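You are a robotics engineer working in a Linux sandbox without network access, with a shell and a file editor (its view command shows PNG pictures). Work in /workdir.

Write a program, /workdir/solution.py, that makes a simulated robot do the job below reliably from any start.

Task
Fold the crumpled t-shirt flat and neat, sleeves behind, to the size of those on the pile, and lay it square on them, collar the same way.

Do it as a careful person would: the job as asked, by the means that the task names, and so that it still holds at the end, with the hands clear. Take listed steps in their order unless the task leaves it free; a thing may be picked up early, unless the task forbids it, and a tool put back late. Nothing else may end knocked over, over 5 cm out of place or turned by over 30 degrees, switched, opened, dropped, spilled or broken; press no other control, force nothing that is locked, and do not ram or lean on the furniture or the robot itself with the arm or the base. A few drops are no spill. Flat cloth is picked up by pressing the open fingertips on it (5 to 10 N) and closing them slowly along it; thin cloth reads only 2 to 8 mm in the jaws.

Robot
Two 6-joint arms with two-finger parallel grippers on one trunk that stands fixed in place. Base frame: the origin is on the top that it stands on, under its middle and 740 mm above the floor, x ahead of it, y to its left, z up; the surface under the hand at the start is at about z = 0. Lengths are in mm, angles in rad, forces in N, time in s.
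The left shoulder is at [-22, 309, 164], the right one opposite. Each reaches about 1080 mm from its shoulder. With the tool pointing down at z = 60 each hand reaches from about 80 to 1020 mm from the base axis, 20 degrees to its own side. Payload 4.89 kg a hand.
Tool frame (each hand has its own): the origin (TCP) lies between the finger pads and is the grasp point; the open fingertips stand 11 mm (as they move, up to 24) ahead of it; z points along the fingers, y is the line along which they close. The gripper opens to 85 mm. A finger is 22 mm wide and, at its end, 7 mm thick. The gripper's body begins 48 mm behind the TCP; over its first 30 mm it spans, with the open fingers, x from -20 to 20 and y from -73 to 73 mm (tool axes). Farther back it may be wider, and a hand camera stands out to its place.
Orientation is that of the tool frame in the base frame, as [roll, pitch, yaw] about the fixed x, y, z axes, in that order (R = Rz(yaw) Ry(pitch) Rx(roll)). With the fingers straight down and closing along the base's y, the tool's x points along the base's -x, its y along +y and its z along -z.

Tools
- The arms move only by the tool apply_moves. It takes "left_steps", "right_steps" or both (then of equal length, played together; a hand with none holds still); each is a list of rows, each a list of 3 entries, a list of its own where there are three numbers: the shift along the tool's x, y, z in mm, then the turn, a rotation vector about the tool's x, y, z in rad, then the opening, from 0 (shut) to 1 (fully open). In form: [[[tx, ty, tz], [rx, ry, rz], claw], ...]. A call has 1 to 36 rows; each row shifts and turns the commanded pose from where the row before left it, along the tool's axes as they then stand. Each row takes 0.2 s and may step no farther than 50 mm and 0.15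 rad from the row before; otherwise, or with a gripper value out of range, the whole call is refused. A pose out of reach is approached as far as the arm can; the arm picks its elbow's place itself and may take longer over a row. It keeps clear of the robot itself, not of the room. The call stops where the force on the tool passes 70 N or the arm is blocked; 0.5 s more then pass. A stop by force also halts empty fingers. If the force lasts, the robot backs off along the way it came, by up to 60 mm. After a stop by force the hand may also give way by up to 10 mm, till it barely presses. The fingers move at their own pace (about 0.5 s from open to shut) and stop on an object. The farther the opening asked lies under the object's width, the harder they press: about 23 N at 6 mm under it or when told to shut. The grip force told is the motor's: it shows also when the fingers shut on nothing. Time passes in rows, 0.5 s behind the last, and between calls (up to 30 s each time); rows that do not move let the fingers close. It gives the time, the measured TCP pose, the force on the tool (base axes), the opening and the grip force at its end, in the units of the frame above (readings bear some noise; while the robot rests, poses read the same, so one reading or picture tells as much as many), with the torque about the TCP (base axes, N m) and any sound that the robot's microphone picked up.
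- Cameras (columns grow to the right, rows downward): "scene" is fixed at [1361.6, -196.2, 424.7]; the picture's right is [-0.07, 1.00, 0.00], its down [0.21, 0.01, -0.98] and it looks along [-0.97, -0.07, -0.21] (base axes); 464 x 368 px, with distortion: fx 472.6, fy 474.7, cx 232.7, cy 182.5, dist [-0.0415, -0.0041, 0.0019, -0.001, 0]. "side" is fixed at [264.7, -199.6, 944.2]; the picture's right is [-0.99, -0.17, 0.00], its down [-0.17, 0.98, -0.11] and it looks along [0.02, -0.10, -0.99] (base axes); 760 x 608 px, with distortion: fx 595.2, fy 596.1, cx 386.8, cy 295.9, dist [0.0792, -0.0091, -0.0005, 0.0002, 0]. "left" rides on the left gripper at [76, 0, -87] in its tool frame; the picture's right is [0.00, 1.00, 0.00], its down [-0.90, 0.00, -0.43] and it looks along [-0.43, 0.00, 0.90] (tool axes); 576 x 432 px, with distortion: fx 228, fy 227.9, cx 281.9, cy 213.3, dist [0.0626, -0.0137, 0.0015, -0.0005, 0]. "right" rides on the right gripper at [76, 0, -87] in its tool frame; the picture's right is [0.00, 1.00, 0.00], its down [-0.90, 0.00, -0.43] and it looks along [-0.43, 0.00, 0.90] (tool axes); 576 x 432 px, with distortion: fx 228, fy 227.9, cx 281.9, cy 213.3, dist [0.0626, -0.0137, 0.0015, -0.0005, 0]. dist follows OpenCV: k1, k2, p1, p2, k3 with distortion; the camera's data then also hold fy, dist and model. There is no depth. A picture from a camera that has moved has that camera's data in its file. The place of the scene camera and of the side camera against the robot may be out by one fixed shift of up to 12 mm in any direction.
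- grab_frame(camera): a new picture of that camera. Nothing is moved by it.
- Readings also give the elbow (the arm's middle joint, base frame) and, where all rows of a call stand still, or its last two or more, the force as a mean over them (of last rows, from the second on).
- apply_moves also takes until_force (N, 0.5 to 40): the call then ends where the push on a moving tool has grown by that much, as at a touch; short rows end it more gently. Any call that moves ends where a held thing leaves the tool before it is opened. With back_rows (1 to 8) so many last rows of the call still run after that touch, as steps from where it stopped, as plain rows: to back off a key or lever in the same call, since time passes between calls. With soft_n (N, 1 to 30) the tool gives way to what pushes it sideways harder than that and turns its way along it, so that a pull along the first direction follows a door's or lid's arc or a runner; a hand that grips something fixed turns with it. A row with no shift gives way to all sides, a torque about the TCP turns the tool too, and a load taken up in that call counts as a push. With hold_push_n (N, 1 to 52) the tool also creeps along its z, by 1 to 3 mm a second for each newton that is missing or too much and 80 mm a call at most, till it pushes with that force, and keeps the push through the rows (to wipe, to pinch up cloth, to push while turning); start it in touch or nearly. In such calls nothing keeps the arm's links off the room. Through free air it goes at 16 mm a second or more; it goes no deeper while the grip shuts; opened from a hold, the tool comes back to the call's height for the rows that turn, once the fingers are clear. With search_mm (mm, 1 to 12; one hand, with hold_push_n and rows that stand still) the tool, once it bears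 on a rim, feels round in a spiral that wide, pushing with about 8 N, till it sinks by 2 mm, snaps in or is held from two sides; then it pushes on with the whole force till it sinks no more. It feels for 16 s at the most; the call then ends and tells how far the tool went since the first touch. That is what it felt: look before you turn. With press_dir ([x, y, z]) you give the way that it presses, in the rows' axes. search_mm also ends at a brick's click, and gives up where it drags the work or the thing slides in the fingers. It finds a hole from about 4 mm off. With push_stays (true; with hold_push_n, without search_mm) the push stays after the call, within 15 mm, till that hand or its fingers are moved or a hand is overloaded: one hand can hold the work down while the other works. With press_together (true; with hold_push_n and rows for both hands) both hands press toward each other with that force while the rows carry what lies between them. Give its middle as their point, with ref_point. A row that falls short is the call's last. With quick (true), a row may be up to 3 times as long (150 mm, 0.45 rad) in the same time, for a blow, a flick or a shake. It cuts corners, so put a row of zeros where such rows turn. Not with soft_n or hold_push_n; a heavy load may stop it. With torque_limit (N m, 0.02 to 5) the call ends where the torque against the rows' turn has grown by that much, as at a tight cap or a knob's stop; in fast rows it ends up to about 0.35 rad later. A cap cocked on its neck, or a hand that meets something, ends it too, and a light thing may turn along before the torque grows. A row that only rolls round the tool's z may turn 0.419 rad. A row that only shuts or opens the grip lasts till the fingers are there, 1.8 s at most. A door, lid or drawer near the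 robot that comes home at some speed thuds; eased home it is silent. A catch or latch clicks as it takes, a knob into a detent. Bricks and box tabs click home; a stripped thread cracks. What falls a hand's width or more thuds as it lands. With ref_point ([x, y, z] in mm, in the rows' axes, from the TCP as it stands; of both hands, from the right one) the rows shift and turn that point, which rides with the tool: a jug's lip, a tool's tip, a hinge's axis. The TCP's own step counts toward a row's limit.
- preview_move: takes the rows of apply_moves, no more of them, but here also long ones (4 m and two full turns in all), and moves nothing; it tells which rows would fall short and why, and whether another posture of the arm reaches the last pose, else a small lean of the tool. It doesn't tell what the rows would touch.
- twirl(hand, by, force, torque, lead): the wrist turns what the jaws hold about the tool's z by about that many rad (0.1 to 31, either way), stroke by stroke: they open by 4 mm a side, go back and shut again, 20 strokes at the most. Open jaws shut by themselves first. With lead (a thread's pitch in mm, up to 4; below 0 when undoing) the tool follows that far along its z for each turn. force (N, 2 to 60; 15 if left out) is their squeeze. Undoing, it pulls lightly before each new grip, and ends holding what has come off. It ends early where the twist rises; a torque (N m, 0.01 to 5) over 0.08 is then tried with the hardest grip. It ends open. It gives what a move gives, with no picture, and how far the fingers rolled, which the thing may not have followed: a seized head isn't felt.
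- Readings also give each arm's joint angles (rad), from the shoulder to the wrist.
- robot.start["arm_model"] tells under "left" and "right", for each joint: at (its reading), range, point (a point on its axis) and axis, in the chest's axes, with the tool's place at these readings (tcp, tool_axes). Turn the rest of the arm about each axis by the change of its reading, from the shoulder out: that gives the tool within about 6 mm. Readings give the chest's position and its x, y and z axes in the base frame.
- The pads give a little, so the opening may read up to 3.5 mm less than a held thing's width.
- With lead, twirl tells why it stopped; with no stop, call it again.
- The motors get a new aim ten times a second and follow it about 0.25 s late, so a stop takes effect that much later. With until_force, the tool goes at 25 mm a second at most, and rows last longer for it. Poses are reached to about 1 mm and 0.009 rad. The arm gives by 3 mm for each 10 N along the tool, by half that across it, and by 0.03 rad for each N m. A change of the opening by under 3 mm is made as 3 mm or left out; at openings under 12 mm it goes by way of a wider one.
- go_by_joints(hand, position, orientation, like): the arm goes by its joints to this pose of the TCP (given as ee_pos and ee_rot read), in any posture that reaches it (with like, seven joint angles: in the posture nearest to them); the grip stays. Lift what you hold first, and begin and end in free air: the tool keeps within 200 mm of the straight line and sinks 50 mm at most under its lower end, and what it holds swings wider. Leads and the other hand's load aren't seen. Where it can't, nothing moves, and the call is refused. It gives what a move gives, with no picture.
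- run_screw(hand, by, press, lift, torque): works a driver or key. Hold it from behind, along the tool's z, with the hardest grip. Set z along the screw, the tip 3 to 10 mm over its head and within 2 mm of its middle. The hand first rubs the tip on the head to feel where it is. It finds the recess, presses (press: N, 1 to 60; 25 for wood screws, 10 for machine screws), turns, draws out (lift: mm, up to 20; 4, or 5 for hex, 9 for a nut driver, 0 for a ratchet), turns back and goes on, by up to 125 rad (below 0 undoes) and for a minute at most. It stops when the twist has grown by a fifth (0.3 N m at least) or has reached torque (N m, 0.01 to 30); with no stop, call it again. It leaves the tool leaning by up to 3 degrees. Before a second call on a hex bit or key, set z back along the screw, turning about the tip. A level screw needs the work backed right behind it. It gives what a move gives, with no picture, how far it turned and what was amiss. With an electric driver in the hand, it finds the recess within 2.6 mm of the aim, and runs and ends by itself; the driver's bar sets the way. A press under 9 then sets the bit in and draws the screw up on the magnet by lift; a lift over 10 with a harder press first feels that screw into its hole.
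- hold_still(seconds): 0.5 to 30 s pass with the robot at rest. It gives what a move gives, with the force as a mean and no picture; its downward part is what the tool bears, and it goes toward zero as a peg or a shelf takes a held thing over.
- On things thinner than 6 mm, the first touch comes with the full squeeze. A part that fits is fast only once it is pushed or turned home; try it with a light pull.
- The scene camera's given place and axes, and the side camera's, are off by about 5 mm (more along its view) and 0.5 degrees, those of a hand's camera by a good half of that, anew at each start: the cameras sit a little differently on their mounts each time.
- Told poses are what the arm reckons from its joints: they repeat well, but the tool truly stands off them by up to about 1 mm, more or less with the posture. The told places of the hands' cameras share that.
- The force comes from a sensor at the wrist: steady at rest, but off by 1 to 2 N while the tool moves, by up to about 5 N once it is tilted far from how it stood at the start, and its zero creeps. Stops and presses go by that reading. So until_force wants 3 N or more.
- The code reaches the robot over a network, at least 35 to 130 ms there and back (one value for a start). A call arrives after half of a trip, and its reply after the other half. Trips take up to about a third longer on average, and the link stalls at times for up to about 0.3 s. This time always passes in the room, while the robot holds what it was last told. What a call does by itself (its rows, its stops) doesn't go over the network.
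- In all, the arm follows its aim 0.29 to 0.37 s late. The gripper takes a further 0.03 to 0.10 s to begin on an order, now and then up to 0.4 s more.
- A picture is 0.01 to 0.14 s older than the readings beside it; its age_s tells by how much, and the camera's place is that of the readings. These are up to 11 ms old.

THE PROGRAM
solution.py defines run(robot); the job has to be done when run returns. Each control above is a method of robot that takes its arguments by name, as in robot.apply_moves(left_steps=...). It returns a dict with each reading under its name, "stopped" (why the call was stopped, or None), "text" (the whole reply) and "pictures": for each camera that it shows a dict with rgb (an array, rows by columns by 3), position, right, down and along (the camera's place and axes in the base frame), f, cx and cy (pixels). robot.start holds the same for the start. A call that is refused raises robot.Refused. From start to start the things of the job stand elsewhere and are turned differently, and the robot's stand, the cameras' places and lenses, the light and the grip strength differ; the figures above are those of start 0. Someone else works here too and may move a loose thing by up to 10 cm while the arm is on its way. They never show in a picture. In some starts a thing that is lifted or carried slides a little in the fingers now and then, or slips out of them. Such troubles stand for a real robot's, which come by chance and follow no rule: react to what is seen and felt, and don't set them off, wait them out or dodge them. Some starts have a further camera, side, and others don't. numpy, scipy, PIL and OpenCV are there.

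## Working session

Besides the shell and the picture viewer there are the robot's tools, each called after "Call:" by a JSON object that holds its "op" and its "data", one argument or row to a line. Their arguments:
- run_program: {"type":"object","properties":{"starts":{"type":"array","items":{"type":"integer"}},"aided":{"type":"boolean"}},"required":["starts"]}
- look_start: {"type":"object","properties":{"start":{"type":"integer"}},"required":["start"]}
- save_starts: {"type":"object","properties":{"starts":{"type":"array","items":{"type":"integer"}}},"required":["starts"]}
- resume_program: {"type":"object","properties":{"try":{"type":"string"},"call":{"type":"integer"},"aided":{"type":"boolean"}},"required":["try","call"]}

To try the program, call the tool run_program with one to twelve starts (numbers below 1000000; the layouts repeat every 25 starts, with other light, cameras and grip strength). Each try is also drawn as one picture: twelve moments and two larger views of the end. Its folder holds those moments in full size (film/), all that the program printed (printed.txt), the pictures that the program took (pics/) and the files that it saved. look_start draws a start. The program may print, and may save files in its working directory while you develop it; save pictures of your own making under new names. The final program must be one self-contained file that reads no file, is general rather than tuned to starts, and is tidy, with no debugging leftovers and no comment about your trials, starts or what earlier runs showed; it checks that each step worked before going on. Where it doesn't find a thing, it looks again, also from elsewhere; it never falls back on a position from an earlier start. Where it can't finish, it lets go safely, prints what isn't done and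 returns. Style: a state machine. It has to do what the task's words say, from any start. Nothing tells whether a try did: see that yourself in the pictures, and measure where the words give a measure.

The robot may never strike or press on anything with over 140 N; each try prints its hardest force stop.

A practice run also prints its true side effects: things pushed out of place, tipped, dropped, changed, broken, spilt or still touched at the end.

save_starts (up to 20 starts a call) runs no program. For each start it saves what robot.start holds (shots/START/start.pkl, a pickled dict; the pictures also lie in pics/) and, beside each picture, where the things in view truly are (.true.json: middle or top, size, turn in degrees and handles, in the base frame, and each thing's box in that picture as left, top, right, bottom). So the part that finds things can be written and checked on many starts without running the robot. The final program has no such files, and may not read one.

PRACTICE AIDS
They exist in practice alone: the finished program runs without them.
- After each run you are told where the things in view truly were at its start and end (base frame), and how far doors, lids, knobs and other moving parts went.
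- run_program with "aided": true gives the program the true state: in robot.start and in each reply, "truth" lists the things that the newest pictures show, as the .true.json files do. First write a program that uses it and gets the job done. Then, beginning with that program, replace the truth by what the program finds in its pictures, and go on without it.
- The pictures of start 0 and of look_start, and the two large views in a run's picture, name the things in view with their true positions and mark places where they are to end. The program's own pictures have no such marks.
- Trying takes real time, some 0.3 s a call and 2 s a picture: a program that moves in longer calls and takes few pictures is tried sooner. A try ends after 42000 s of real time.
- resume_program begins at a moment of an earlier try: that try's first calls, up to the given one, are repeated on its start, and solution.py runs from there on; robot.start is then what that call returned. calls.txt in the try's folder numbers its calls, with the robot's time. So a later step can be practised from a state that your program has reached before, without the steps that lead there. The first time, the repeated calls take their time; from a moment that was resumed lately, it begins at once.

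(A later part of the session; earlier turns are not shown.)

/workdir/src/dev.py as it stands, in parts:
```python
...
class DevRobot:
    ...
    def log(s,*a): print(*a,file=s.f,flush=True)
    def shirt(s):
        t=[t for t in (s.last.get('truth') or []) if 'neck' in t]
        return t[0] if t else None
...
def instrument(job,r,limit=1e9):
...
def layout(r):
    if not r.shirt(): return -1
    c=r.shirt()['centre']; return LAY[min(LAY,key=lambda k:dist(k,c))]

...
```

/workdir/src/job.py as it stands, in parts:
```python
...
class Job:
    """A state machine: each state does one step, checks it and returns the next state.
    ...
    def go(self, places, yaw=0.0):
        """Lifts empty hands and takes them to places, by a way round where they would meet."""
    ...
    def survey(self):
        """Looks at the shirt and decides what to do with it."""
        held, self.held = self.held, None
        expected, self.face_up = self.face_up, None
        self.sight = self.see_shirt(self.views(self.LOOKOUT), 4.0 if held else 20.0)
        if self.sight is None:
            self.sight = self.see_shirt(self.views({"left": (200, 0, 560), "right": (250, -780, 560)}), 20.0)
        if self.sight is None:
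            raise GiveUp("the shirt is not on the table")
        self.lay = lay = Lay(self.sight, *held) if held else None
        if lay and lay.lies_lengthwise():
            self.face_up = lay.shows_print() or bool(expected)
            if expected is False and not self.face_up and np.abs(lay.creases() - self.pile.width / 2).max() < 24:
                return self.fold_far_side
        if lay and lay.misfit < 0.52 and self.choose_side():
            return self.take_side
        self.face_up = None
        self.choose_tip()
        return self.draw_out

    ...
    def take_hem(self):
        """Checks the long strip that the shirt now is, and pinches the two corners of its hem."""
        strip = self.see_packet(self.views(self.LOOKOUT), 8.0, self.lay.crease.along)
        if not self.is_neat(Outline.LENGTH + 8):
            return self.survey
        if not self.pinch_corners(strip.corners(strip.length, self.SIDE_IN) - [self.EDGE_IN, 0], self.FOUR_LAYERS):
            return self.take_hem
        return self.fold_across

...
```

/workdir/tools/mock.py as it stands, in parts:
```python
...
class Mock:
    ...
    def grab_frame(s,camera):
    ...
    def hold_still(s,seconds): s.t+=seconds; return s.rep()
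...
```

View /workdir/view/a.png

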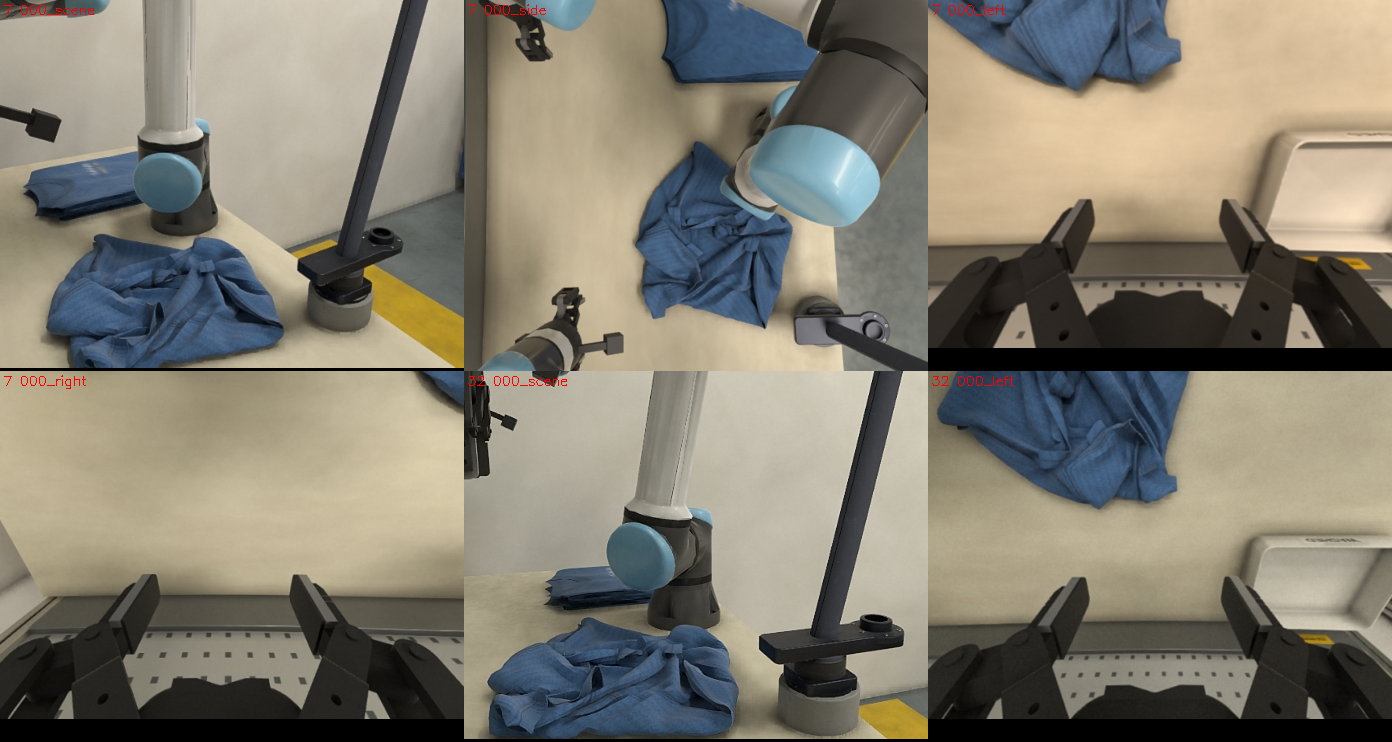

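```bash
cd /workdir; cat > src/e10.py <<'EOF'

def run(robot):
    r=DevRobot(robot); r.log(time.ctime()); r.limit=245
    job=Job(r); k=layout(r)
    job.LEAN,job.WIPE,job.DROP=((0.4,45.,46.),(0.4,0.,42.),(0.55,48.,40.))[k%3]
    job.BOTH_ENDS=6.4
    r.log('layout',k,job.LEAN,job.WIPE,job.DROP)
    def watch():
        if r.tag in('fold_far_side','fold_across','stack'):
            for c in ('right','left','scene'): r.grab_frame(camera=c)
    job.watch=watch
    job.is_neat=lambda length: job.packet and abs(job.packet.width-job.pile.width)<45 and job.packet.bulge<45 and abs(job.packet.length-length)<45
    def inspect():
        x,y=job.pile.middle
        job.go({"left": [x+20,y-20,530], "right": [470,-150,330]})
        r.hold_still(seconds=1.0)
        for c in ('left','right','scene'): r.grab_frame(camera=c)
        r.log('FINAL',r.shirt())
    job.inspect=inspect
    instrument(job,r,limit=150)
    try: job.run()
    except (Enough,GiveUp) as e: r.log('END',repr(e))
    except Exception:
        import traceback; r.log(traceback.format_exc()); print('crash')
    r.log(time.ctime())
EOF
cat src/core.py src/see.py src/job.py src/dev.py src/e10.py > solution.py;  python tools/mock.py 0 2 9; for n in 9; do cut -c1-200 /tmp/mock$n/log.txt | sed -n '/-- take_hem/,$p' | grep -v " pic "; done
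```

```text
  ARMS 135 fold_across (25, 14, [518.0, 170.0, 300.0], [276.0, 170.0, 300.0])
  ARMS 170 stack (31, 3, [217.0, 417.0, 85.0], [217.0, 171.0, 85.0])
  ARMS 173 inspect (31, 0, [217.0, 417.0, 85.0], [217.0, 171.0, 85.0])
start 0 sim time 174
  BACK 13 draw_out (-241, 'right', [239.0, -199.0, 374.0])
  ARMS 135 fold_across (28, 14, [520.0, 170.0, 300.0], [274.0, 170.0, 300.0])
  ARMS 152 take_packet (36, 11, [583.0, -180.0, 130.0], [343.0, -179.0, 130.0])
  ARMS 170 stack (29, 4, [213.0, 417.0, 79.0], [213.0, 171.0, 79.0])
  ARMS 173 inspect (28, 0, [213.0, 417.0, 85.0], [213.0, 171.0, 85.0])
start 2 sim time 174
  BACK 21 lay_rope (-239, 'right', [303.0, -192.0, 310.0])
  ARMS 116 fold_across (22, 14, [517.0, 170.0, 300.0], [277.0, 170.0, 300.0])
start 9 sim time 154
-- take_hem at call 53
#54 [    7] t=103.4 take_hem n=10  L[300 -80 560] w35.7 F[0.0 0.0 0.0] R[330 -580 560] w35.7 F[0.0 0.0 0.0] 
#57 [    7] t=108.0 take_hem n=19  L[430 -154 30] w35.7 F[0.0 0.0 0.0] R[197 -131 30] w35.7 F[0.0 0.0 0.0] 
#58 [    7] t=111.6 take_hem n=9 push L[430 -154 30] w8.0 F[-3.4 0.3 -0.0] R[197 -131 30] w8.0 F[3.4 -0.3 0.0] 
   6 t=111.6 take_hem>fold_across w 270 l 656 bulge 4 mis 1.1 at [[ 283. -448.]] 84.2
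-- fold_across at call 58
#59 [    8] t=116.2 fold_across n=19  L[517 40 310] w3.0 F[0.0 0.0 0.0] R[277 40 310] w3.0 F[0.0 0.0 0.0] 
#62 [    8] t=119.6 fold_across n=13  L[497 -219 42] w3.0 F[0.0 0.0 0.0] R[257 -213 42] w3.0 F[0.0 0.0 0.0] 
#66 [    8] t=120.6 fold_across n=1  L[497 -219 42] w35.7 F[0.0 0.0 0.0] R[257 -213 42] w35.7 F[0.0 0.0 0.0] 
   7 t=120.6 fold_across>take_packet
-- take_packet at call 66
#67 [    8] t=124.4 take_packet n=15  L[379 -110 450] w35.7 F[0.0 0.0 0.0] R[430 -600 330] w35.7 F[0.0 0.0 0.0] 
#68 [    9] t=126.0 take_packet n=4  L[378 235 530] w35.7 F[0.0 0.0 0.0] R[430 -600 330] w35.7 F[0.0 0.0 0.0] 
#70 [    9] t=127.6 take_packet n=4  L[399 -110 530] w35.7 F[0.0 0.0 0.0] R[430 -600 330] w35.7 F[0.0 0.0 0.0] 
#72 [    9] t=132.2 take_packet n=19  L[495 -240 30] w43.0 F[0.0 0.0 0.0] R[255 -240 30] w43.0 F[0.0 0.0 0.0] 
#73 [    9] t=136.0 take_packet n=10 push L[495 -240 30] w8.0 F[-3.4 -0.0 -0.0] R[255 -240 30] w8.0 F[3.4 0.0 0.0] 
   8 t=136.0 take_packet>stack w 273 l 346 bulge 1 mis 0.9 at [[ 375. -121.]] 89.9
   pile [[346. 244.]] 0.0 277 363 top 39.0 edge 552.0
-- stack at call 73
#74 [    9] t=142.8 stack n=30  L[544 367 364] w3.0 F[0.0 0.0 0.0] R[544 121 364] w3.0 F[0.0 0.0 0.0] 
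#78 [   10] t=147.8 stack n=21  L[261 367 85] w3.0 F[0.0 0.0 0.0] R[261 121 85] w3.0 F[0.0 0.0 0.0] 
#82 [   10] t=148.8 stack n=1  L[261 367 85] w21.2 F[0.0 0.0 0.0] R[261 121 85] w21.2 F[0.0 0.0 0.0] 
#83 [   10] t=150.4 stack n=4  L[216 367 85] w21.2 F[0.0 0.0 0.0] R[216 121 85] w21.2 F[0.0 0.0 0.0] 
-- inspect at call 86
#87 [   10] t=153.2 inspect n=10  L[366 224 530] w21.2 F[0.0 0.0 0.0] R[470 -150 330] w21.2 F[0.0 0.0 0.0] 
FINAL {'name': 'blue work t-shirt', 'centre': [326.0, -277.0, 16.0], 'corners': [[519.0, -242.0, 13.0], [300.0, -40.0, 23.0], [202.0, -434.0, 41.0], [447.0, -462.0, 30.0]], 'top_z': 62.0, 'own_corners
Tue Dec 29 12:10:33 2026
```

```bash
cd /workdir; ls; wc -l solution.py src/*.py; cat src/core.py src/see.py src/job.py src/dev.py src/e10.py | diff - solution.py && echo same
```

```text
pics
runs
shots
solution.py
src
start0
tools
view
  1205 solution.py
    59 src/base0.py
   350 src/core.py
   298 src/core_old.py
    97 src/dev.py
    16 src/e1.py
    25 src/e10.py
    34 src/e2.py
    18 src/e3.py
   104 src/e4.py
    22 src/e5.py
    25 src/e6.py
    24 src/e7.py
    35 src/e8.py
    23 src/e9.py
   461 src/job.py
   444 src/job_P.py
   439 src/job_P2.py
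   465 src/job_T.py
   471 src/job_V1.py
   272 src/see.py
   253 src/see_V1.py
  5140 total
same
```

```bash
cd /workdir; cat src/job.py
```

```text
# ---------------------------------------------------------------- the job

class GiveUp(Exception):
    """The job cannot be finished."""


class Job:
    """A state machine: each state does one step, checks it and returns the next state.

    The shirt is hung from two grips and dragged over the table's edge, till it lies on its face with the collar to
    the right and the near side folded in. Then the far side is turned in, the hem is laid on the shoulders, and the
    packet is hung by that end and laid on the pile the other way up."""
    LOOKOUT = {"left": (300, -80, 560), "right": (330, -580, 560)}
    ASIDE = {"left": (420, 300, 450), "right": (430, -600, 330)}
    OPENING, PRESS = 0.42, 7.0
    TWO_LAYERS, FOUR_LAYERS, BOTH_ENDS = 2.55, 4.6, 7.3
    NEAR_LINE, SKEW = (172.0, -420.0), 0.11
    EDGE_IN, SIDE_IN = 21.0, 17.0
    BOTH_HALVES, HEM_AT, GAP, RIDGE = 643.0, 55.0, 43.0, 33.0
    DROP, WIPE, LEAN = 46.0, 45.0, 0.4
    MOST_STEPS = 60

    def __init__(self, robot):
        self.rig = Rig(robot)
        self.left, self.right = self.rig["left"], self.rig["right"]
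        self.edge = self.pile_patch = self.pile = self.pile_top = None
        self.sight = self.lay = self.packet = None
        self.tip = self.grips = self.poses = self.span = self.held = self.line = self.half_span = None
        self.face_up = None

    def run(self, state=None):
        state = state or self.find_pile
        for _ in range(self.MOST_STEPS):
            try:
                state = state()
            except Stopped:
                state = self.recover
            if state is None:
                return
        raise GiveUp("it took too many attempts")

    # ---- looking

    def go(self, places, yaw=0.0):
        """Lifts empty hands and takes them to places, by a way round where they would meet."""
        paths = {}
        for hand, place in places.items():
            arm = self.rig[hand]
            here = arm.pose[:3]
            clear = np.r_[here[:2] + 0.3 * (np.array(place[:2]) - here[:2]), max(here[2], 200)]
            paths[hand] = [arm.at(np.r_[here[:2], max(here[2], 85)], prefer=arm.pose[4:]), arm.at(clear), arm.at(place, yaw)]
            if here[2] > 180:
                paths[hand] = paths[hand][2:]
        plans = [paths]
        if len(paths) == 2:
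            first = {hand: path[:-2] for hand, path in paths.items()}
            wide = {hand: first[hand] + [self.outward(hand), path[-1]] for hand, path in paths.items()}
            plans += [wide] + [{**paths, hand: wide[hand]} for hand in HANDS]
            plans += [{**wide, hand: (first[hand] or [self.rig[hand].pose]) * 3 + paths[hand]} for hand in HANDS]
        self.rig.move(self.roomiest(plans), pace=95)

    def outward(self, hand):
        arm = self.rig[hand]
        return arm.at([max(arm.pose[0], 380), arm.pose[1] + 90 * arm.side, max(arm.pose[2], 200)])

    def roomiest(self, plans):
        rooms = []
        for plan in plans:
            rooms.append(self.rig.room(plan))
            if rooms[-1] > 35:
                break
        return plans[int(np.argmax(rooms))]

    def views(self, places):
        self.go(places)
        return [self.rig.picture(hand) for hand in places]

    def folded_patches(self, plan):
        """The blue patches that look like a folded shirt, the squarest first."""
        found = []
        for patch in patches(plan.blue & (plan.xy[..., 0] < self.edge + 25), 60000):
            sides = cv2.minAreaRect(rim(patch))[1]
            found.append((patch.sum() / (sides[0] * sides[1]), max(sides) / min(sides), patch))
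        return [patch for fill, aspect, patch in sorted(found, key=lambda f: -f[0]) if fill > 0.86 and aspect < 1.7]

    def see_shirt(self, views, z, right_of=math.inf, may_hang=True):
        """What lies on the table beside the pile, taken to be at some height."""
        plan = Plan(views, z)
        was = plan.xy[self.pile_patch > 0].mean(0)
        for patch in self.folded_patches(plan):
            if dist(plan.xy[patch > 0].mean(0), was) < 150 and abs(patch.sum() / self.pile_patch.sum() - 1) < 0.12:
                self.pile_patch = patch
        beyond = plan.xy[..., 0] - self.edge
        on_table = (beyond < -16) | ((beyond < 6) & ((plan.blue > 0) | (plan.colour[..., 1] > 0.78)))
        known = plan.seen & (on_table if may_hang else beyond < 25) & (plan.xy[..., 1] < right_of) & (cv2.dilate(self.pile_patch, disc(6)) == 0)
        found = patches(plan.blue & known, 3000)
        return Sight(plan, found[0], known.astype(np.uint8)) if found else None

    def see_packet(self, views, z, along, right_of=math.inf):
        self.sight = self.see_shirt(views, z, right_of, may_hang=False)
        self.packet = self.sight and Packet(self.sight, along)
        return self.packet

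    def measure_pile(self):
        """Feels for the pile's height and takes its outline from above."""
        middle = Plan([]).xy[self.pile_patch > 0].mean(0)
        if self.pile_top is None:
            spot = middle + [40, -30]
            self.go({"left": [*spot, 130]})
            try:
                self.rig.move({"left": [self.left.at([*spot, 100]), self.left.at([*spot, 20])]}, pace=[48, 10], until_force=3.0)
            except Stopped:
                pass
            self.pile_top = self.left.position[2] - 11
        plan = Plan(self.views({"left": [middle[0] + 20, middle[1] - 20, 530]}), 0.4 * self.pile_top)
        found = [patch for patch in self.folded_patches(plan) if dist(plan.xy[patch > 0].mean(0), middle) < 150]
        if found:
            self.pile = Packet(Sight(plan, found[0], plan.seen.astype(np.uint8)))
        return bool(found)

    # ---- handling

    def pinch_pose(self, hand, place, yaw, z=30.0):
        return self.rig[hand].at([*place, z], yaw, along=direction(yaw))

    def tip_pose(self, hand, place, inward):
        pose = self.pinch_pose(hand, place, wrap(inward + 1.0, math.pi) - 1.0)
        return pose if self.rig[hand].can_roll(pose) else self.pinch_pose(hand, place, pose[3] + math.pi * -np.sign(pose[3]))

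    def approach(self, poses):
        """The ways down to some poses: straight, or in low from farther out where the arms would meet."""
        def ways(entry, lift):
            return {hand: [self.rig[hand].at(entry(pose), pose[3], prefer=pose[4:]), pose + [0, 0, lift, 0, 0, 0], pose]
                    for hand, pose in poses.items()}
        return self.roomiest([ways(lambda pose: pose[:3] + [0, 0, 130], 24), ways(lambda pose: [max(pose[0], 340), pose[1], 110], 50),
                              ways(lambda pose: pose[:3] + [90, 60, 100], 40)])

    def pinch(self, poses, least=TWO_LAYERS, opening=OPENING):
        """Presses the open fingertips on the cloth and shuts them along it, again where they catch too little."""
        hands = list(poses)
        self.rig.move(self.approach(poses), pace=[95, 55, 12], opening=opening)
        for attempt in range(3):
            if attempt:
                opening += 0.06
                paths = {}
                for hand in hands:
                    pose = self.rig[hand].pose
                    deeper = np.r_[self.sight.inward(pose[:2], self.sight.depth(pose[:2])[0] + 6)[0], pose[2:]]
                    paths[hand] = [place + [0, 0, lift, 0, 0, 0] for place, lift in ((pose, 1), (pose, 2), (pose, 25), (deeper, 25), (deeper, 3))]
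                self.rig.move(paths, pace=25, opening=opening)
            self.rig.fingers(hands, [opening] * 3 + [*np.linspace(opening, 0, round(opening / 0.09) + 1)], hold_push_n=self.PRESS + attempt)
            hands = [hand for hand in hands if self.rig[hand].width < least]
            if not hands:
                break
        if all(self.rig[hand].holding for hand in poses):
            return True
        self.let_go(poses)
        return False

    def let_go(self, hands=HANDS):
        self.watch()
        self.rig.fingers(hands, [self.OPENING])

    def watch(self):
        pass

    def sweep(self, pairs, pace):
        self.rig.move(dict(zip(HANDS, zip(*pairs))), pace=pace)

    def lengthwise(self, left, right):
        """Poses for hands that hold the shirt along the table's edge."""
        return [arm.at(place, -QUARTER, along=(1, 0)) for arm, place in ((self.left, left), (self.right, right))]

    def crosswise(self, frame, a, z, lean=0.0):
        """Poses for hands that hold the two corners of one end, on a line across some axes."""
        along = wrap(heading(frame.along) - 2.0) + 2.0
        return [arm.at([*frame.world([a, way * self.half_span])[0], z], along + roll, frame.along if lean else frame.across, lean * frame.along)
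                for arm, way, roll in ((self.left, 1, -3 * QUARTER), (self.right, -1, -QUARTER))]

    def pinch_corners(self, spots, least, opening=OPENING):
        left, right = self.packet.frame.world(spots)
        self.line, self.half_span = Frame((left + right) / 2, (left - right)[::-1] * [-1, 1]), dist(left, right) / 2
        caught = self.pinch(dict(zip(HANDS, self.crosswise(self.line, 0, 30))), least, opening)
        self.half_span = dist(self.left.pose, self.right.pose) / 2 + 3
        return caught

    def stretch(self, most):
        """Draws the hands apart until the cloth between them is taut."""
        for _ in range(7):
            left, right = self.left.pose[:3], self.right.pose[:3]
            tension, span = (self.right.force - self.left.force)[:2] @ unit((left - right)[:2]) / 2, dist(left, right)
            if 3.3 < tension < 11 or (tension < 11 and span > most - 5):
                return
            step = np.array([0, -18 if tension >= 11 else min(24 if tension < 2.3 else 13, (most - span) / 2), 0])
            self.sweep([self.lengthwise(left + step, right - step)], 48)

    # ---- choosing grips

    def side_poses(self, hem, top):
        """The poses that pinch the hem and a shoulder across the shirt's length, if the arms can take them together."""
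        line = wrap(heading(hem.place - top.place) - QUARTER)
        if max(top.place[0], hem.place[0]) > self.edge - 20 or hem.place[1] < -400 or dist(top.place, hem.place) < 300 or abs(line) > 1.6:
            return None
        poses = {hand: self.pinch_pose(hand, grip.place, np.clip(wrap(self.lay.downward(grip.half) - QUARTER), -1.5, 1.5) - QUARTER)
                 for hand, grip in zip(HANDS, (hem, top))}
        if any(np.linalg.norm(pose[4:]) > 0.65 or not self.rig[hand].can_roll(pose) for hand, pose in poses.items()):
            return None
        return poses if self.rig.room(self.approach(poses)) > 25 else None

    def choose_side(self):
        """Picks the best pinches on one shoulder and on the hem below it: on the line of the fold, if it lies open."""
        lay, fold, corner, pairs = self.lay, self.pile.width / 2 + 3, np.array([Outline.HALF, Outline.LENGTH]), []
        lengthwise = lay.lies_lengthwise()
        for side in [lay.far_side()] if lengthwise else (1, -1):
            tops = [(u, Outline.top(u) + self.EDGE_IN) for u in (fold, fold - 22, fold - 40, 175, 205, 250, 300)]
            hems = [(u, Outline.LENGTH - self.EDGE_IN) for u in (216, 200, 180, fold, fold - 30)] + [(216, v) for v in (600, 560, 520)]
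            tops, hems = ([grip for grip in (lay.grip(np.array([side * u, v])) for u, v in points) if grip] for points in (tops, hems))
            for grip in [] if lengthwise else lay.end_grips():
                if dist(grip.point, corner * [side, 1]) < 75:
                    hems.append(grip)
                elif side * grip.point[0] > 100 and grip.point[1] < Outline.top(grip.point[0]) + 50:
                    tops.append(grip)
            for top in tops:
                for hem in hems:
                    best = np.array([fold if lengthwise else 216, Outline.LENGTH])
                    off = abs(abs(top.point[0]) - fold) + np.abs(best - np.abs(hem.point)).sum()
                    pairs.append(((top.cost + hem.cost) * (0.2 if lengthwise else 1.0) + 0.6 * off, hem, top))
        for _, hem, top in sorted(pairs, key=lambda pair: pair[0]):
            self.grips, self.poses = (hem, top), self.side_poses(hem, top)
            if self.poses:
                return True
        return False

    def choose_tip(self):
        """Picks where to draw the shirt out by: a corner of its hem if one shows, else what sticks out most."""
        sight, places = self.sight, []
        if self.lay and self.lay.misfit < 0.62:
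            grips = [self.lay.grip(np.array([u, Outline.LENGTH - 12])) for u in (12 - Outline.HALF, Outline.HALF - 12)]
            places = [grip.place for grip in sorted(filter(None, grips), key=lambda grip: grip.cost)]
        reach = self.lay.crease.local(sight.rim)[:, 1] if self.lay else np.linalg.norm(sight.rim - sight.middle, axis=1)
        for place in places + list(sight.rim[np.argsort(-reach)][::12]):
            place, inward = sight.inward(place, 19 if self.lay else 26)
            self.tip = self.tip_pose("right", place, inward)
            if place[0] < self.edge - 15 and place[1] < 160 and np.linalg.norm(self.tip[4:]) < 0.45 and dist(place, (0, 0)) > 170:
                return
        raise GiveUp("the shirt lies out of reach")

    # ---- states: from a heap to a flat shirt

    def find_pile(self):
        for places in (self.LOOKOUT, {"left": (380, 200, 560), "right": (330, -760, 560)}):
            plan = Plan(self.views(places), 0.0)
            self.edge = plan.front_edge()
            found = self.folded_patches(plan)
            if found:
                self.pile_patch = found[0]
                break
        else:
            raise GiveUp("the pile was not found")
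        if plan.xy[self.pile_patch > 0].mean(0)[1] < 100 or self.edge > 640:
            raise GiveUp("the pile or the table's free edge lies where both hands cannot work")
        return self.survey if self.measure_pile() else self.find_pile

    def survey(self):
        """Looks at the shirt and decides what to do with it."""
        held, self.held = self.held, None
        expected, self.face_up = self.face_up, None
        self.sight = self.see_shirt(self.views(self.LOOKOUT), 4.0 if held else 20.0)
        if self.sight is None:
            self.sight = self.see_shirt(self.views({"left": (200, 0, 560), "right": (250, -780, 560)}), 20.0)
        if self.sight is None:
            raise GiveUp("the shirt is not on the table")
        self.lay = lay = Lay(self.sight, *held) if held else None
        if lay and lay.lies_lengthwise():
            self.face_up = lay.shows_print() or bool(expected)
            if expected is False and not self.face_up and np.abs(lay.creases() - self.pile.width / 2).max() < 24:
                return self.fold_far_side
        if lay and lay.misfit < 0.52 and self.choose_side():
            return self.take_side
        self.face_up = None
        self.choose_tip()
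        return self.draw_out

    def draw_out(self):
        """Takes a tip of the shirt with the right hand."""
        self.go({"left": self.ASIDE["left"], "right": [*self.tip[:2], 300]}, self.tip[3] / 2)
        return self.lay_rope if self.pinch({"right": self.tip}, 2.0) else self.survey

    def lay_rope(self):
        """Hangs the shirt from the right hand and lays it down as a rope: its tail is the part farthest from the grip."""
        right = self.right
        rise = np.r_[(right.pose[:2] + [400, -300]) / 2, max(right.pose[2], 380)]
        self.rig.move({"left": [self.left.at(self.ASIDE["left"])],
                       "right": [right.at(rise), right.at([420, -690, 860], -QUARTER)]}, pace=80)
        self.rig.move({"right": [right.at([405, -650, 760]), right.at([380, -60, 170]), right.at([380, 10, 40])]}, pace=60)
        self.let_go(["right"])
        return self.take_ends

    def take_ends(self):
        """Pinches the rope's head with the left hand and its tail with the right."""
        head = self.right.pose[:2]
        self.sight = sight = self.see_shirt(self.views(self.LOOKOUT), 10.0)
        if sight is None:
            return self.survey
        tail = sight.rim[np.argmax(np.linalg.norm(sight.rim - head, axis=1))]
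        head = sight.rim[np.argmax(np.linalg.norm(sight.rim - tail, axis=1))]
        poses = {}
        for hand, end in zip(HANDS, (head, tail)):
            place, inward = sight.inward(end, 17 if hand == "right" else 13)
            poses[hand] = self.tip_pose(hand, np.minimum(place, (self.edge - 18, math.inf)), inward)
        if poses["left"][1] < max(poses["right"][1] + 300, -400) or not self.pinch(poses, 2.0):
            return self.survey
        self.span, self.grips = (dist(*poses.values()) + 10, 800), None
        return self.spread

    def take_side(self):
        """Pinches the hem and a shoulder on one side of the shirt."""
        hem, top = self.grips
        if not self.pinch(self.poses):
            self.held = self.lay.crease.world(self.lay.held), self.lay.points
            self.face_up = self.face_up or None
            return self.survey
        length, apart = dist(top.point, hem.point), dist(top.place, hem.place)
        self.span = (apart + 12, apart + 30) if abs(length - apart) < 25 else (length - 5, length + 58)
        self.face_up = None if self.face_up is None else not self.face_up
        return self.spread

    def spread(self):
        """Hangs the shirt from both hands beyond the table's edge, and drags it back over the edge to lie flat."""
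        span, most = self.span
        beyond, last = self.edge + 85, self.face_up is False
        hung = [np.array([beyond - 30, -350 + way * span / 2, 570]) for way in (1, -1)]
        rise = [arm.at([*(0.75 * arm.pose[:2] + 0.25 * place[:2]), 260], 0.75 * arm.pose[3] - 0.25 * QUARTER)
                for arm, place in zip((self.left, self.right), hung)]
        self.sweep([rise, self.lengthwise(*hung)], 75)
        self.stretch(most)
        span = dist(self.left.pose, self.right.pose)
        line = Frame(self.NEAR_LINE, direction(QUARTER + (-self.SKEW if last else self.SKEW if self.grips else 0.0)))
        first = 290 if last else 320
        ends = line.world([(first, 0), (first + 5 - span, 0)])
        outside = [np.array([beyond, ends[0, 1] + (-35 if last else 35) - back]) for back in (0, span)]
        self.sweep([self.lengthwise(*([*place, 490] for place in outside)),
                    self.lengthwise(*([*(place - [20, 0]), 70] for place in outside)),
                    self.lengthwise(*([*(end + 90 * line.across), 44] for end in ends)),
                    self.lengthwise(*([*(end + 20 * line.across), 38] for end in ends)),
                    self.lengthwise(*([*end, 37] for end in ends))], [70, 70, 42 if last else 52, 24, 10])
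        self.let_go()
        self.held = ends, self.grips and np.abs([grip.point for grip in self.grips])
        return self.survey

    # ---- states: folding

    def fold_far_side(self):
        """The shirt lies on its face with the near side folded in: turns the far side and its sleeve over."""
        lay, side, crease = self.lay, self.lay.far_side(), self.lay.crease
        corners = (lay.locate(np.array([side * u, Outline.LENGTH - self.EDGE_IN]))[0] for u in range(220, 150, -4))
        sleeves = (lay.locate(np.array([side * u, Outline.top(u) + 30]))[0] for u in range(310, 200, -7))
        places = [next((place for place in row if place[0] < self.edge - 18), None) for row in (corners, sleeves)]
        if any(place is None for place in places) or not self.pinch(
                {hand: self.pinch_pose(hand, place, heading(-crease.along)) for hand, place in zip(HANDS, places)}):
            self.held = crease.world(lay.held), lay.points
            self.face_up = None
            return self.survey
        width = self.pile.width - 2 + 0.4 * (lay.creases()[1] - self.pile.width / 2)
        paths = {}
        for arm in (self.left, self.right):
            end = crease.world(crease.local(arm.pose[:2]) * [1, -1] + [7 * arm.side, 2 * width + 22])[0]
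            back = arm.pose[:2] - end
            paths[arm.name] = [arm.at([*(end + back * (1 + math.cos(t)) / 2), 38 + 0.42 * np.linalg.norm(back) * math.sin(t)],
                                      prefer=unit(back) * 0.45 * t / math.pi) for t in np.linspace(0, math.pi, 6)[1:]]
        self.rig.move(paths, pace=35)
        self.let_go()
        self.face_up = None
        return self.take_hem

    def take_hem(self):
        """Checks the long strip that the shirt now is, and pinches the two corners of its hem."""
        strip = self.see_packet(self.views(self.LOOKOUT), 8.0, self.lay.crease.along)
        if not self.is_neat(Outline.LENGTH + 8):
            return self.survey
        if not self.pinch_corners(strip.corners(strip.length, self.SIDE_IN) - [self.EDGE_IN, 0], self.FOUR_LAYERS):
            return self.take_hem
        return self.fold_across

    def is_neat(self, length):
        packet = self.packet
        return packet and abs(packet.width - self.pile.width) < 22 and packet.bulge < 22 and abs(packet.length - length) < 24

    def fold_across(self):
        """Draws the strip to the middle of the table, its collar trailing, and lays the hem back on the shoulders."""
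        turn = Frame((self.edge - 155, 170), (0, 1))
        self.sweep([self.crosswise(Frame(self.line.origin + [25, 0], self.line.along), 15, 110), self.crosswise(turn, -250, 260),
                    self.crosswise(turn, 0, 300), self.crosswise(turn, -130, 310)], [30, 40, 40, 35])
        upper = self.see_packet([self.rig.picture(hand) for hand in HANDS], 8.0, turn.along, right_of=-110)
        collar = upper.frame if upper and upper.width else Frame(turn.world([-470, -40])[0], turn.along)
        axis = Frame(collar.origin, collar.along + unit(turn.origin - collar.origin))
        length = (self.BOTH_HALVES + self.HEM_AT) / 2
        radius = length - self.HEM_AT - self.EDGE_IN
        arc = [(t, radius * (1 - 0.08 * math.sin(2 * t))) for t in np.linspace(0, QUARTER, 7)[1:]]
        self.sweep([self.crosswise(axis, length - r * math.sin(t), 42 + r * math.cos(t)) for t, r in arc], [35] * 5 + [24])
        self.let_go()
        self.line = axis
        return self.take_packet

    def take_packet(self):
        """Checks the packet that the shirt now is, and pinches its shoulders and the hem that lies on them."""
        middle = self.line.world([self.pile.length / 2, 0])[0]
        self.go({"left": [*middle, 450], "right": self.ASIDE["right"]})
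        self.measure_pile()
        packet = self.see_packet(self.views({"left": [middle[0] + 20, middle[1], 530]}), 10.0, self.line.along)
        if not self.is_neat(self.pile.length):
            return self.survey
        spots = packet.corners(0, self.SIDE_IN) + [self.GAP / 2 + 3, 0]
        self.below_collar = float(spots[:, 0].mean())
        if not self.pinch_corners(spots, self.BOTH_ENDS, self.GAP / 85):
            return self.take_packet
        return self.stack

    def stack(self):
        """Hangs the packet over the pile's far end and lays it down, face up and the collar last."""
        pile, line, top = self.pile, self.line, self.pile_top
        over = Frame(pile.frame.origin, -pile.frame.along)
        hang = self.packet.length - self.below_collar
        fold, high = (pile.length + self.packet.length) / 2, top + hang + 8
        goal = fold - hang + self.RIDGE
        between = Frame((line.world([200, 0])[0] + over.world([-fold, 0])[0]) / 2, line.along + over.along)
        self.sweep([self.crosswise(line, 25, 130), self.crosswise(line, 110, 270), self.crosswise(line, 220, high + 45),
                    self.crosswise(between, 0, high + 45), self.crosswise(over, -fold, high + 40),
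                    self.crosswise(over, -fold - 25, high + 25)], [30, 40, 40, 35, 35, 12])
        self.watch()
        way = ((fold + 25, high, 0), (fold - 25, high - 25, 0), (fold - 80, high - 70, 0), (goal + 45, top + 80, 0.2), (goal, top + self.DROP, self.LEAN))
        self.sweep([self.crosswise(over, -a, z, lean) for a, z, lean in way], [15, 20, 25, 28, 14])
        self.watch()
        self.rig.fingers(HANDS, [0.25])
        if self.WIPE:
            self.sweep([self.crosswise(over, self.WIPE - goal, top + self.DROP, 0.6)], 12)
        self.watch()
        return self.inspect

    def inspect(self):
        middle = self.pile.middle
        self.go({"left": [middle[0] + 20, middle[1] - 20, 530], "right": [470, -150, 330]})
        self.rig.picture("left")
        return None

    def recover(self):
        """After a slip or a stop: whatever is still held goes back on the table."""
        self.held = self.face_up = None
        if self.right.holding:
            self.let_go(["left"])
            self.go({"left": self.ASIDE["left"]})
            return self.lay_rope
        self.let_go(["right"])
        if self.left.holding:
            self.go({"right": self.ASIDE["right"]})
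            left = self.left
            self.rig.move({"left": [left.at([*left.pose[:2], max(left.pose[2], 420)]), left.at([400, -20, 780]), left.at([380, -330, 130])]}, pace=60)
        self.let_go(["left"])
        return self.survey
```

Call:
{"op": "run_program", "data": {
  "starts": [25,26,27,28,29,30,31,33,34,35,36,37],
  "aided": true
}}

```text
start 25: the program ran to its end; ended at 188 s after 86 calls; force stops 0; side effects: none; picture: runs/019_start25/film.png
truly, at the start (base frame, mm): blue work t-shirt middle [309.0, -197.0, 16.0], its own corners (two of the hem, then the upper outer ends) [[358.0, -182.0, 36.0], [266.0, -102.0, 38.0], [250.0, -196.0, 35.0], [386.0, -224.0, 43.0]], the middle of its top edge [216.0, -293.0, 35.0], 30% lying open
truly, at the end (base frame, mm): blue work t-shirt middle [258.0, -528.0, 7.0], its own corners (two of the hem, then the upper outer ends) [[144.0, -116.0, 11.0], [488.0, -283.0, 14.0], [420.0, -817.0, 1.0], [407.0, -532.0, 1.0]], the middle of its top edge [160.0, -816.0, 5.0], 53% lying open

start 26: the program ran to its end; ended at 151 s after 68 calls; force stops 0; side effects: none; picture: runs/019_start26/film.png
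truly, at the start (base frame, mm): blue work t-shirt middle [304.0, -154.0, 16.0], its own corners (two of the hem, then the upper outer ends) [[349.0, -131.0, 36.0], [245.0, -67.0, 38.0], [245.0, -162.0, 35.0], [384.0, -167.0, 43.0]], the middle of its top edge [228.0, -264.0, 35.0], 30% lying open
truly, at the end (base frame, mm): blue work t-shirt middle [289.0, -292.0, 8.0], its own corners (two of the hem, then the upper outer ends) [[554.0, -224.0, 1.0], [418.0, -48.0, 7.0], [499.0, -143.0, 16.0], [216.0, -600.0, 3.0]], the middle of its top edge [351.0, -487.0, 2.0], 45% lying open

start 27: the program ran to its end; ended at 157 s after 70 calls; force stops 0; side effects: work tee is still touched; picture: runs/019_start27/film.png
truly, at the start (base frame, mm): blue work t-shirt middle [289.0, -202.0, 16.0], its own corners (two of the hem, then the upper outer ends) [[324.0, -165.0, 36.0], [204.0, -140.0, 38.0], [236.0, -230.0, 35.0], [369.0, -187.0, 43.0]], the middle of its top edge [255.0, -331.0, 35.0], 29% lying open
truly, at the end (base frame, mm): blue work t-shirt middle [313.0, -524.0, 0.0], its own corners (two of the hem, then the upper outer ends) [[574.0, -220.0, -41.0], [569.0, -674.0, -126.0], [183.0, -870.0, 6.0], [159.0, -238.0, 11.0]], the middle of its top edge [261.0, -543.0, 2.0], 63% lying open

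start 28: the program ran to its end; ended at 171 s after 76 calls; force stops 0; side effects: none; picture: runs/019_start28/film.png
truly, at the start (base frame, mm): blue work t-shirt middle [281.0, -151.0, 16.0], its own corners (two of the hem, then the upper outer ends) [[324.0, -125.0, 36.0], [216.0, -68.0, 38.0], [223.0, -164.0, 35.0], [362.0, -158.0, 43.0]], the middle of its top edge [214.0, -266.0, 35.0], 29% lying open
truly, at the end (base frame, mm): blue work t-shirt middle [251.0, -431.0, 9.0], its own corners (two of the hem, then the upper outer ends) [[154.0, -827.0, 2.0], [274.0, -711.0, 2.0], [298.0, -155.0, 1.0], [514.0, -429.0, 1.0]], the middle of its top edge [258.0, -147.0, 6.0], 44% lying open

start 29: the program ran to its end; ended at 154 s after 66 calls; force stops 0; side effects: none; picture: runs/019_start29/film.png
truly, at the start (base frame, mm): blue work t-shirt middle [270.0, -202.0, 16.0], its own corners (two of the hem, then the upper outer ends) [[303.0, -164.0, 36.0], [183.0, -144.0, 38.0], [218.0, -232.0, 35.0], [349.0, -184.0, 43.0]], the middle of its top edge [241.0, -333.0, 35.0], 29% lying open; folded blue t-shirt middle [347.0, 294.0, 29.0], turned 91.0 degrees
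truly, at the end (base frame, mm): blue work t-shirt middle [344.0, -411.0, 0.0], its own corners (two of the hem, then the upper outer ends) [[253.0, -64.0, 9.0], [501.0, -32.0, 2.0], [567.0, -561.0, -110.0], [377.0, -598.0, 7.0]], the middle of its top edge [321.0, -719.0, 2.0], 70% lying open

start 30: the program ran to its end; ended at 194 s after 77 calls; force stops 0; side effects: none; picture: runs/019_start30/film.png
truly, at the start (base frame, mm): blue work t-shirt middle [284.0, -181.0, 16.0], its own corners (two of the hem, then the upper outer ends) [[334.0, -175.0, 36.0], [259.0, -78.0, 38.0], [225.0, -168.0, 35.0], [354.0, -221.0, 43.0]], the middle of its top edge [174.0, -257.0, 35.0], 30% lying open
truly, at the end (base frame, mm): blue work t-shirt middle [234.0, -435.0, 10.0], its own corners (two of the hem, then the upper outer ends) [[169.0, -838.0, 14.0], [312.0, -668.0, 3.0], [244.0, -254.0, 22.0], [479.0, -514.0, 7.0]], the middle of its top edge [307.0, -173.0, 2.0], 44% lying open

start 31: the program ran to its end; ended at 177 s after 70 calls; force stops 0; side effects: work tee is still touched; picture: runs/019_start31/film.png
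truly, at the start (base frame, mm): blue work t-shirt middle [298.0, -200.0, 16.0], its own corners (two of the hem, then the upper outer ends) [[346.0, -185.0, 36.0], [253.0, -105.0, 38.0], [238.0, -199.0, 35.0], [374.0, -226.0, 43.0]], the middle of its top edge [205.0, -297.0, 35.0], 30% lying open; folded blue t-shirt middle [347.0, 294.0, 29.0], turned 91.0 degrees; folded blue t-shirt middle [329.0, 289.0, 9.0], turned 89.0 degrees
truly, at the end (base frame, mm): blue work t-shirt middle [267.0, -447.0, 5.0], its own corners (two of the hem, then the upper outer ends) [[172.0, -881.0, 15.0], [518.0, -649.0, 4.0], [413.0, -157.0, 1.0], [427.0, -442.0, 1.0]], the middle of its top edge [190.0, -174.0, 2.0], 58% lying open

start 33: the program ran to its end; ended at 159 s after 68 calls; force stops 0; side effects: none; picture: runs/019_start33/film.png
truly, at the start (base frame, mm): blue work t-shirt middle [286.0, -156.0, 16.0], its own corners (two of the hem, then the upper outer ends) [[332.0, -136.0, 36.0], [232.0, -66.0, 38.0], [226.0, -161.0, 35.0], [365.0, -173.0, 43.0]], the middle of its top edge [204.0, -262.0, 35.0], 30% lying open
truly, at the end (base frame, mm): blue work t-shirt middle [271.0, -402.0, 7.0], its own corners (two of the hem, then the upper outer ends) [[550.0, -542.0, 2.0], [204.0, -794.0, 9.0], [453.0, -487.0, 1.0], [284.0, -73.0, 7.0]], the middle of its top edge [253.0, -168.0, 2.0], 53% lying open

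start 34: the program ran to its end; ended at 176 s after 79 calls; force stops 0; side effects: none; picture: runs/019_start34/film.png
truly, at the start (base frame, mm): blue work t-shirt middle [326.0, -277.0, 16.0], its own corners (two of the hem, then the upper outer ends) [[370.0, -253.0, 36.0], [264.0, -192.0, 38.0], [267.0, -287.0, 35.0], [406.0, -288.0, 43.0]], the middle of its top edge [253.0, -389.0, 35.0], 30% lying open
truly, at the end (base frame, mm): blue work t-shirt middle [289.0, -444.0, 6.0], its own corners (two of the hem, then the upper outer ends) [[162.0, -44.0, 2.0], [430.0, -369.0, 1.0], [120.0, -774.0, 8.0], [569.0, -316.0, -26.0]], the middle of its top edge [447.0, -664.0, 2.0], 60% lying open

start 35: the program ran to its end; ended at 159 s after 67 calls; force stops 0; side effects: none; picture: runs/019_start35/film.png
truly, at the start (base frame, mm): blue work t-shirt middle [274.0, -186.0, 16.0], its own corners (two of the hem, then the upper outer ends) [[323.0, -172.0, 36.0], [232.0, -90.0, 38.0], [214.0, -184.0, 35.0], [350.0, -213.0, 43.0]], the middle of its top edge [180.0, -281.0, 35.0], 30% lying open
truly, at the end (base frame, mm): blue work t-shirt middle [295.0, -533.0, 7.0], its own corners (two of the hem, then the upper outer ends) [[432.0, -427.0, 2.0], [110.0, -169.0, 2.0], [567.0, -393.0, -18.0], [209.0, -880.0, 1.0]], the middle of its top edge [442.0, -728.0, 2.0], 57% lying open

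start 36: the program ran to its end; ended at 191 s after 75 calls; force stops 0; side effects: work tee is still touched; picture: runs/019_start36/film.png
truly, at the start (base frame, mm): blue work t-shirt middle [296.0, -234.0, 16.0], its own corners (two of the hem, then the upper outer ends) [[335.0, -202.0, 36.0], [218.0, -163.0, 38.0], [240.0, -256.0, 35.0], [377.0, -229.0, 43.0]], the middle of its top edge [248.0, -359.0, 35.0], 29% lying open
truly, at the end (base frame, mm): blue work t-shirt middle [228.0, -427.0, 13.0], its own corners (two of the hem, then the upper outer ends) [[167.0, -799.0, 5.0], [250.0, -739.0, 10.0], [144.0, -351.0, 29.0], [473.0, -386.0, 6.0]], the middle of its top edge [204.0, -114.0, 2.0], 39% lying open

start 37: the program ran to its end; ended at 171 s after 69 calls; force stops 0; side effects: none; picture: runs/019_start37/film.png
truly, at the start (base frame, mm): blue work t-shirt middle [338.0, -174.0, 16.0], its own corners (two of the hem, then the upper outer ends) [[384.0, -154.0, 36.0], [284.0, -84.0, 38.0], [278.0, -179.0, 35.0], [417.0, -192.0, 43.0]], the middle of its top edge [256.0, -280.0, 35.0], 30% lying open; folded blue t-shirt middle [347.0, 294.0, 29.0], turned 91.0 degrees; folded blue t-shirt middle [329.0, 289.0, 9.0], turned 89.0 degrees
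truly, at the end (base frame, mm): blue work t-shirt middle [291.0, -555.0, 6.0], its own corners (two of the hem, then the upper outer ends) [[453.0, -436.0, 2.0], [111.0, -186.0, 3.0], [563.0, -405.0, 6.0], [197.0, -870.0, 13.0]], the middle of its top edge [425.0, -755.0, 2.0], 57% lying open
```

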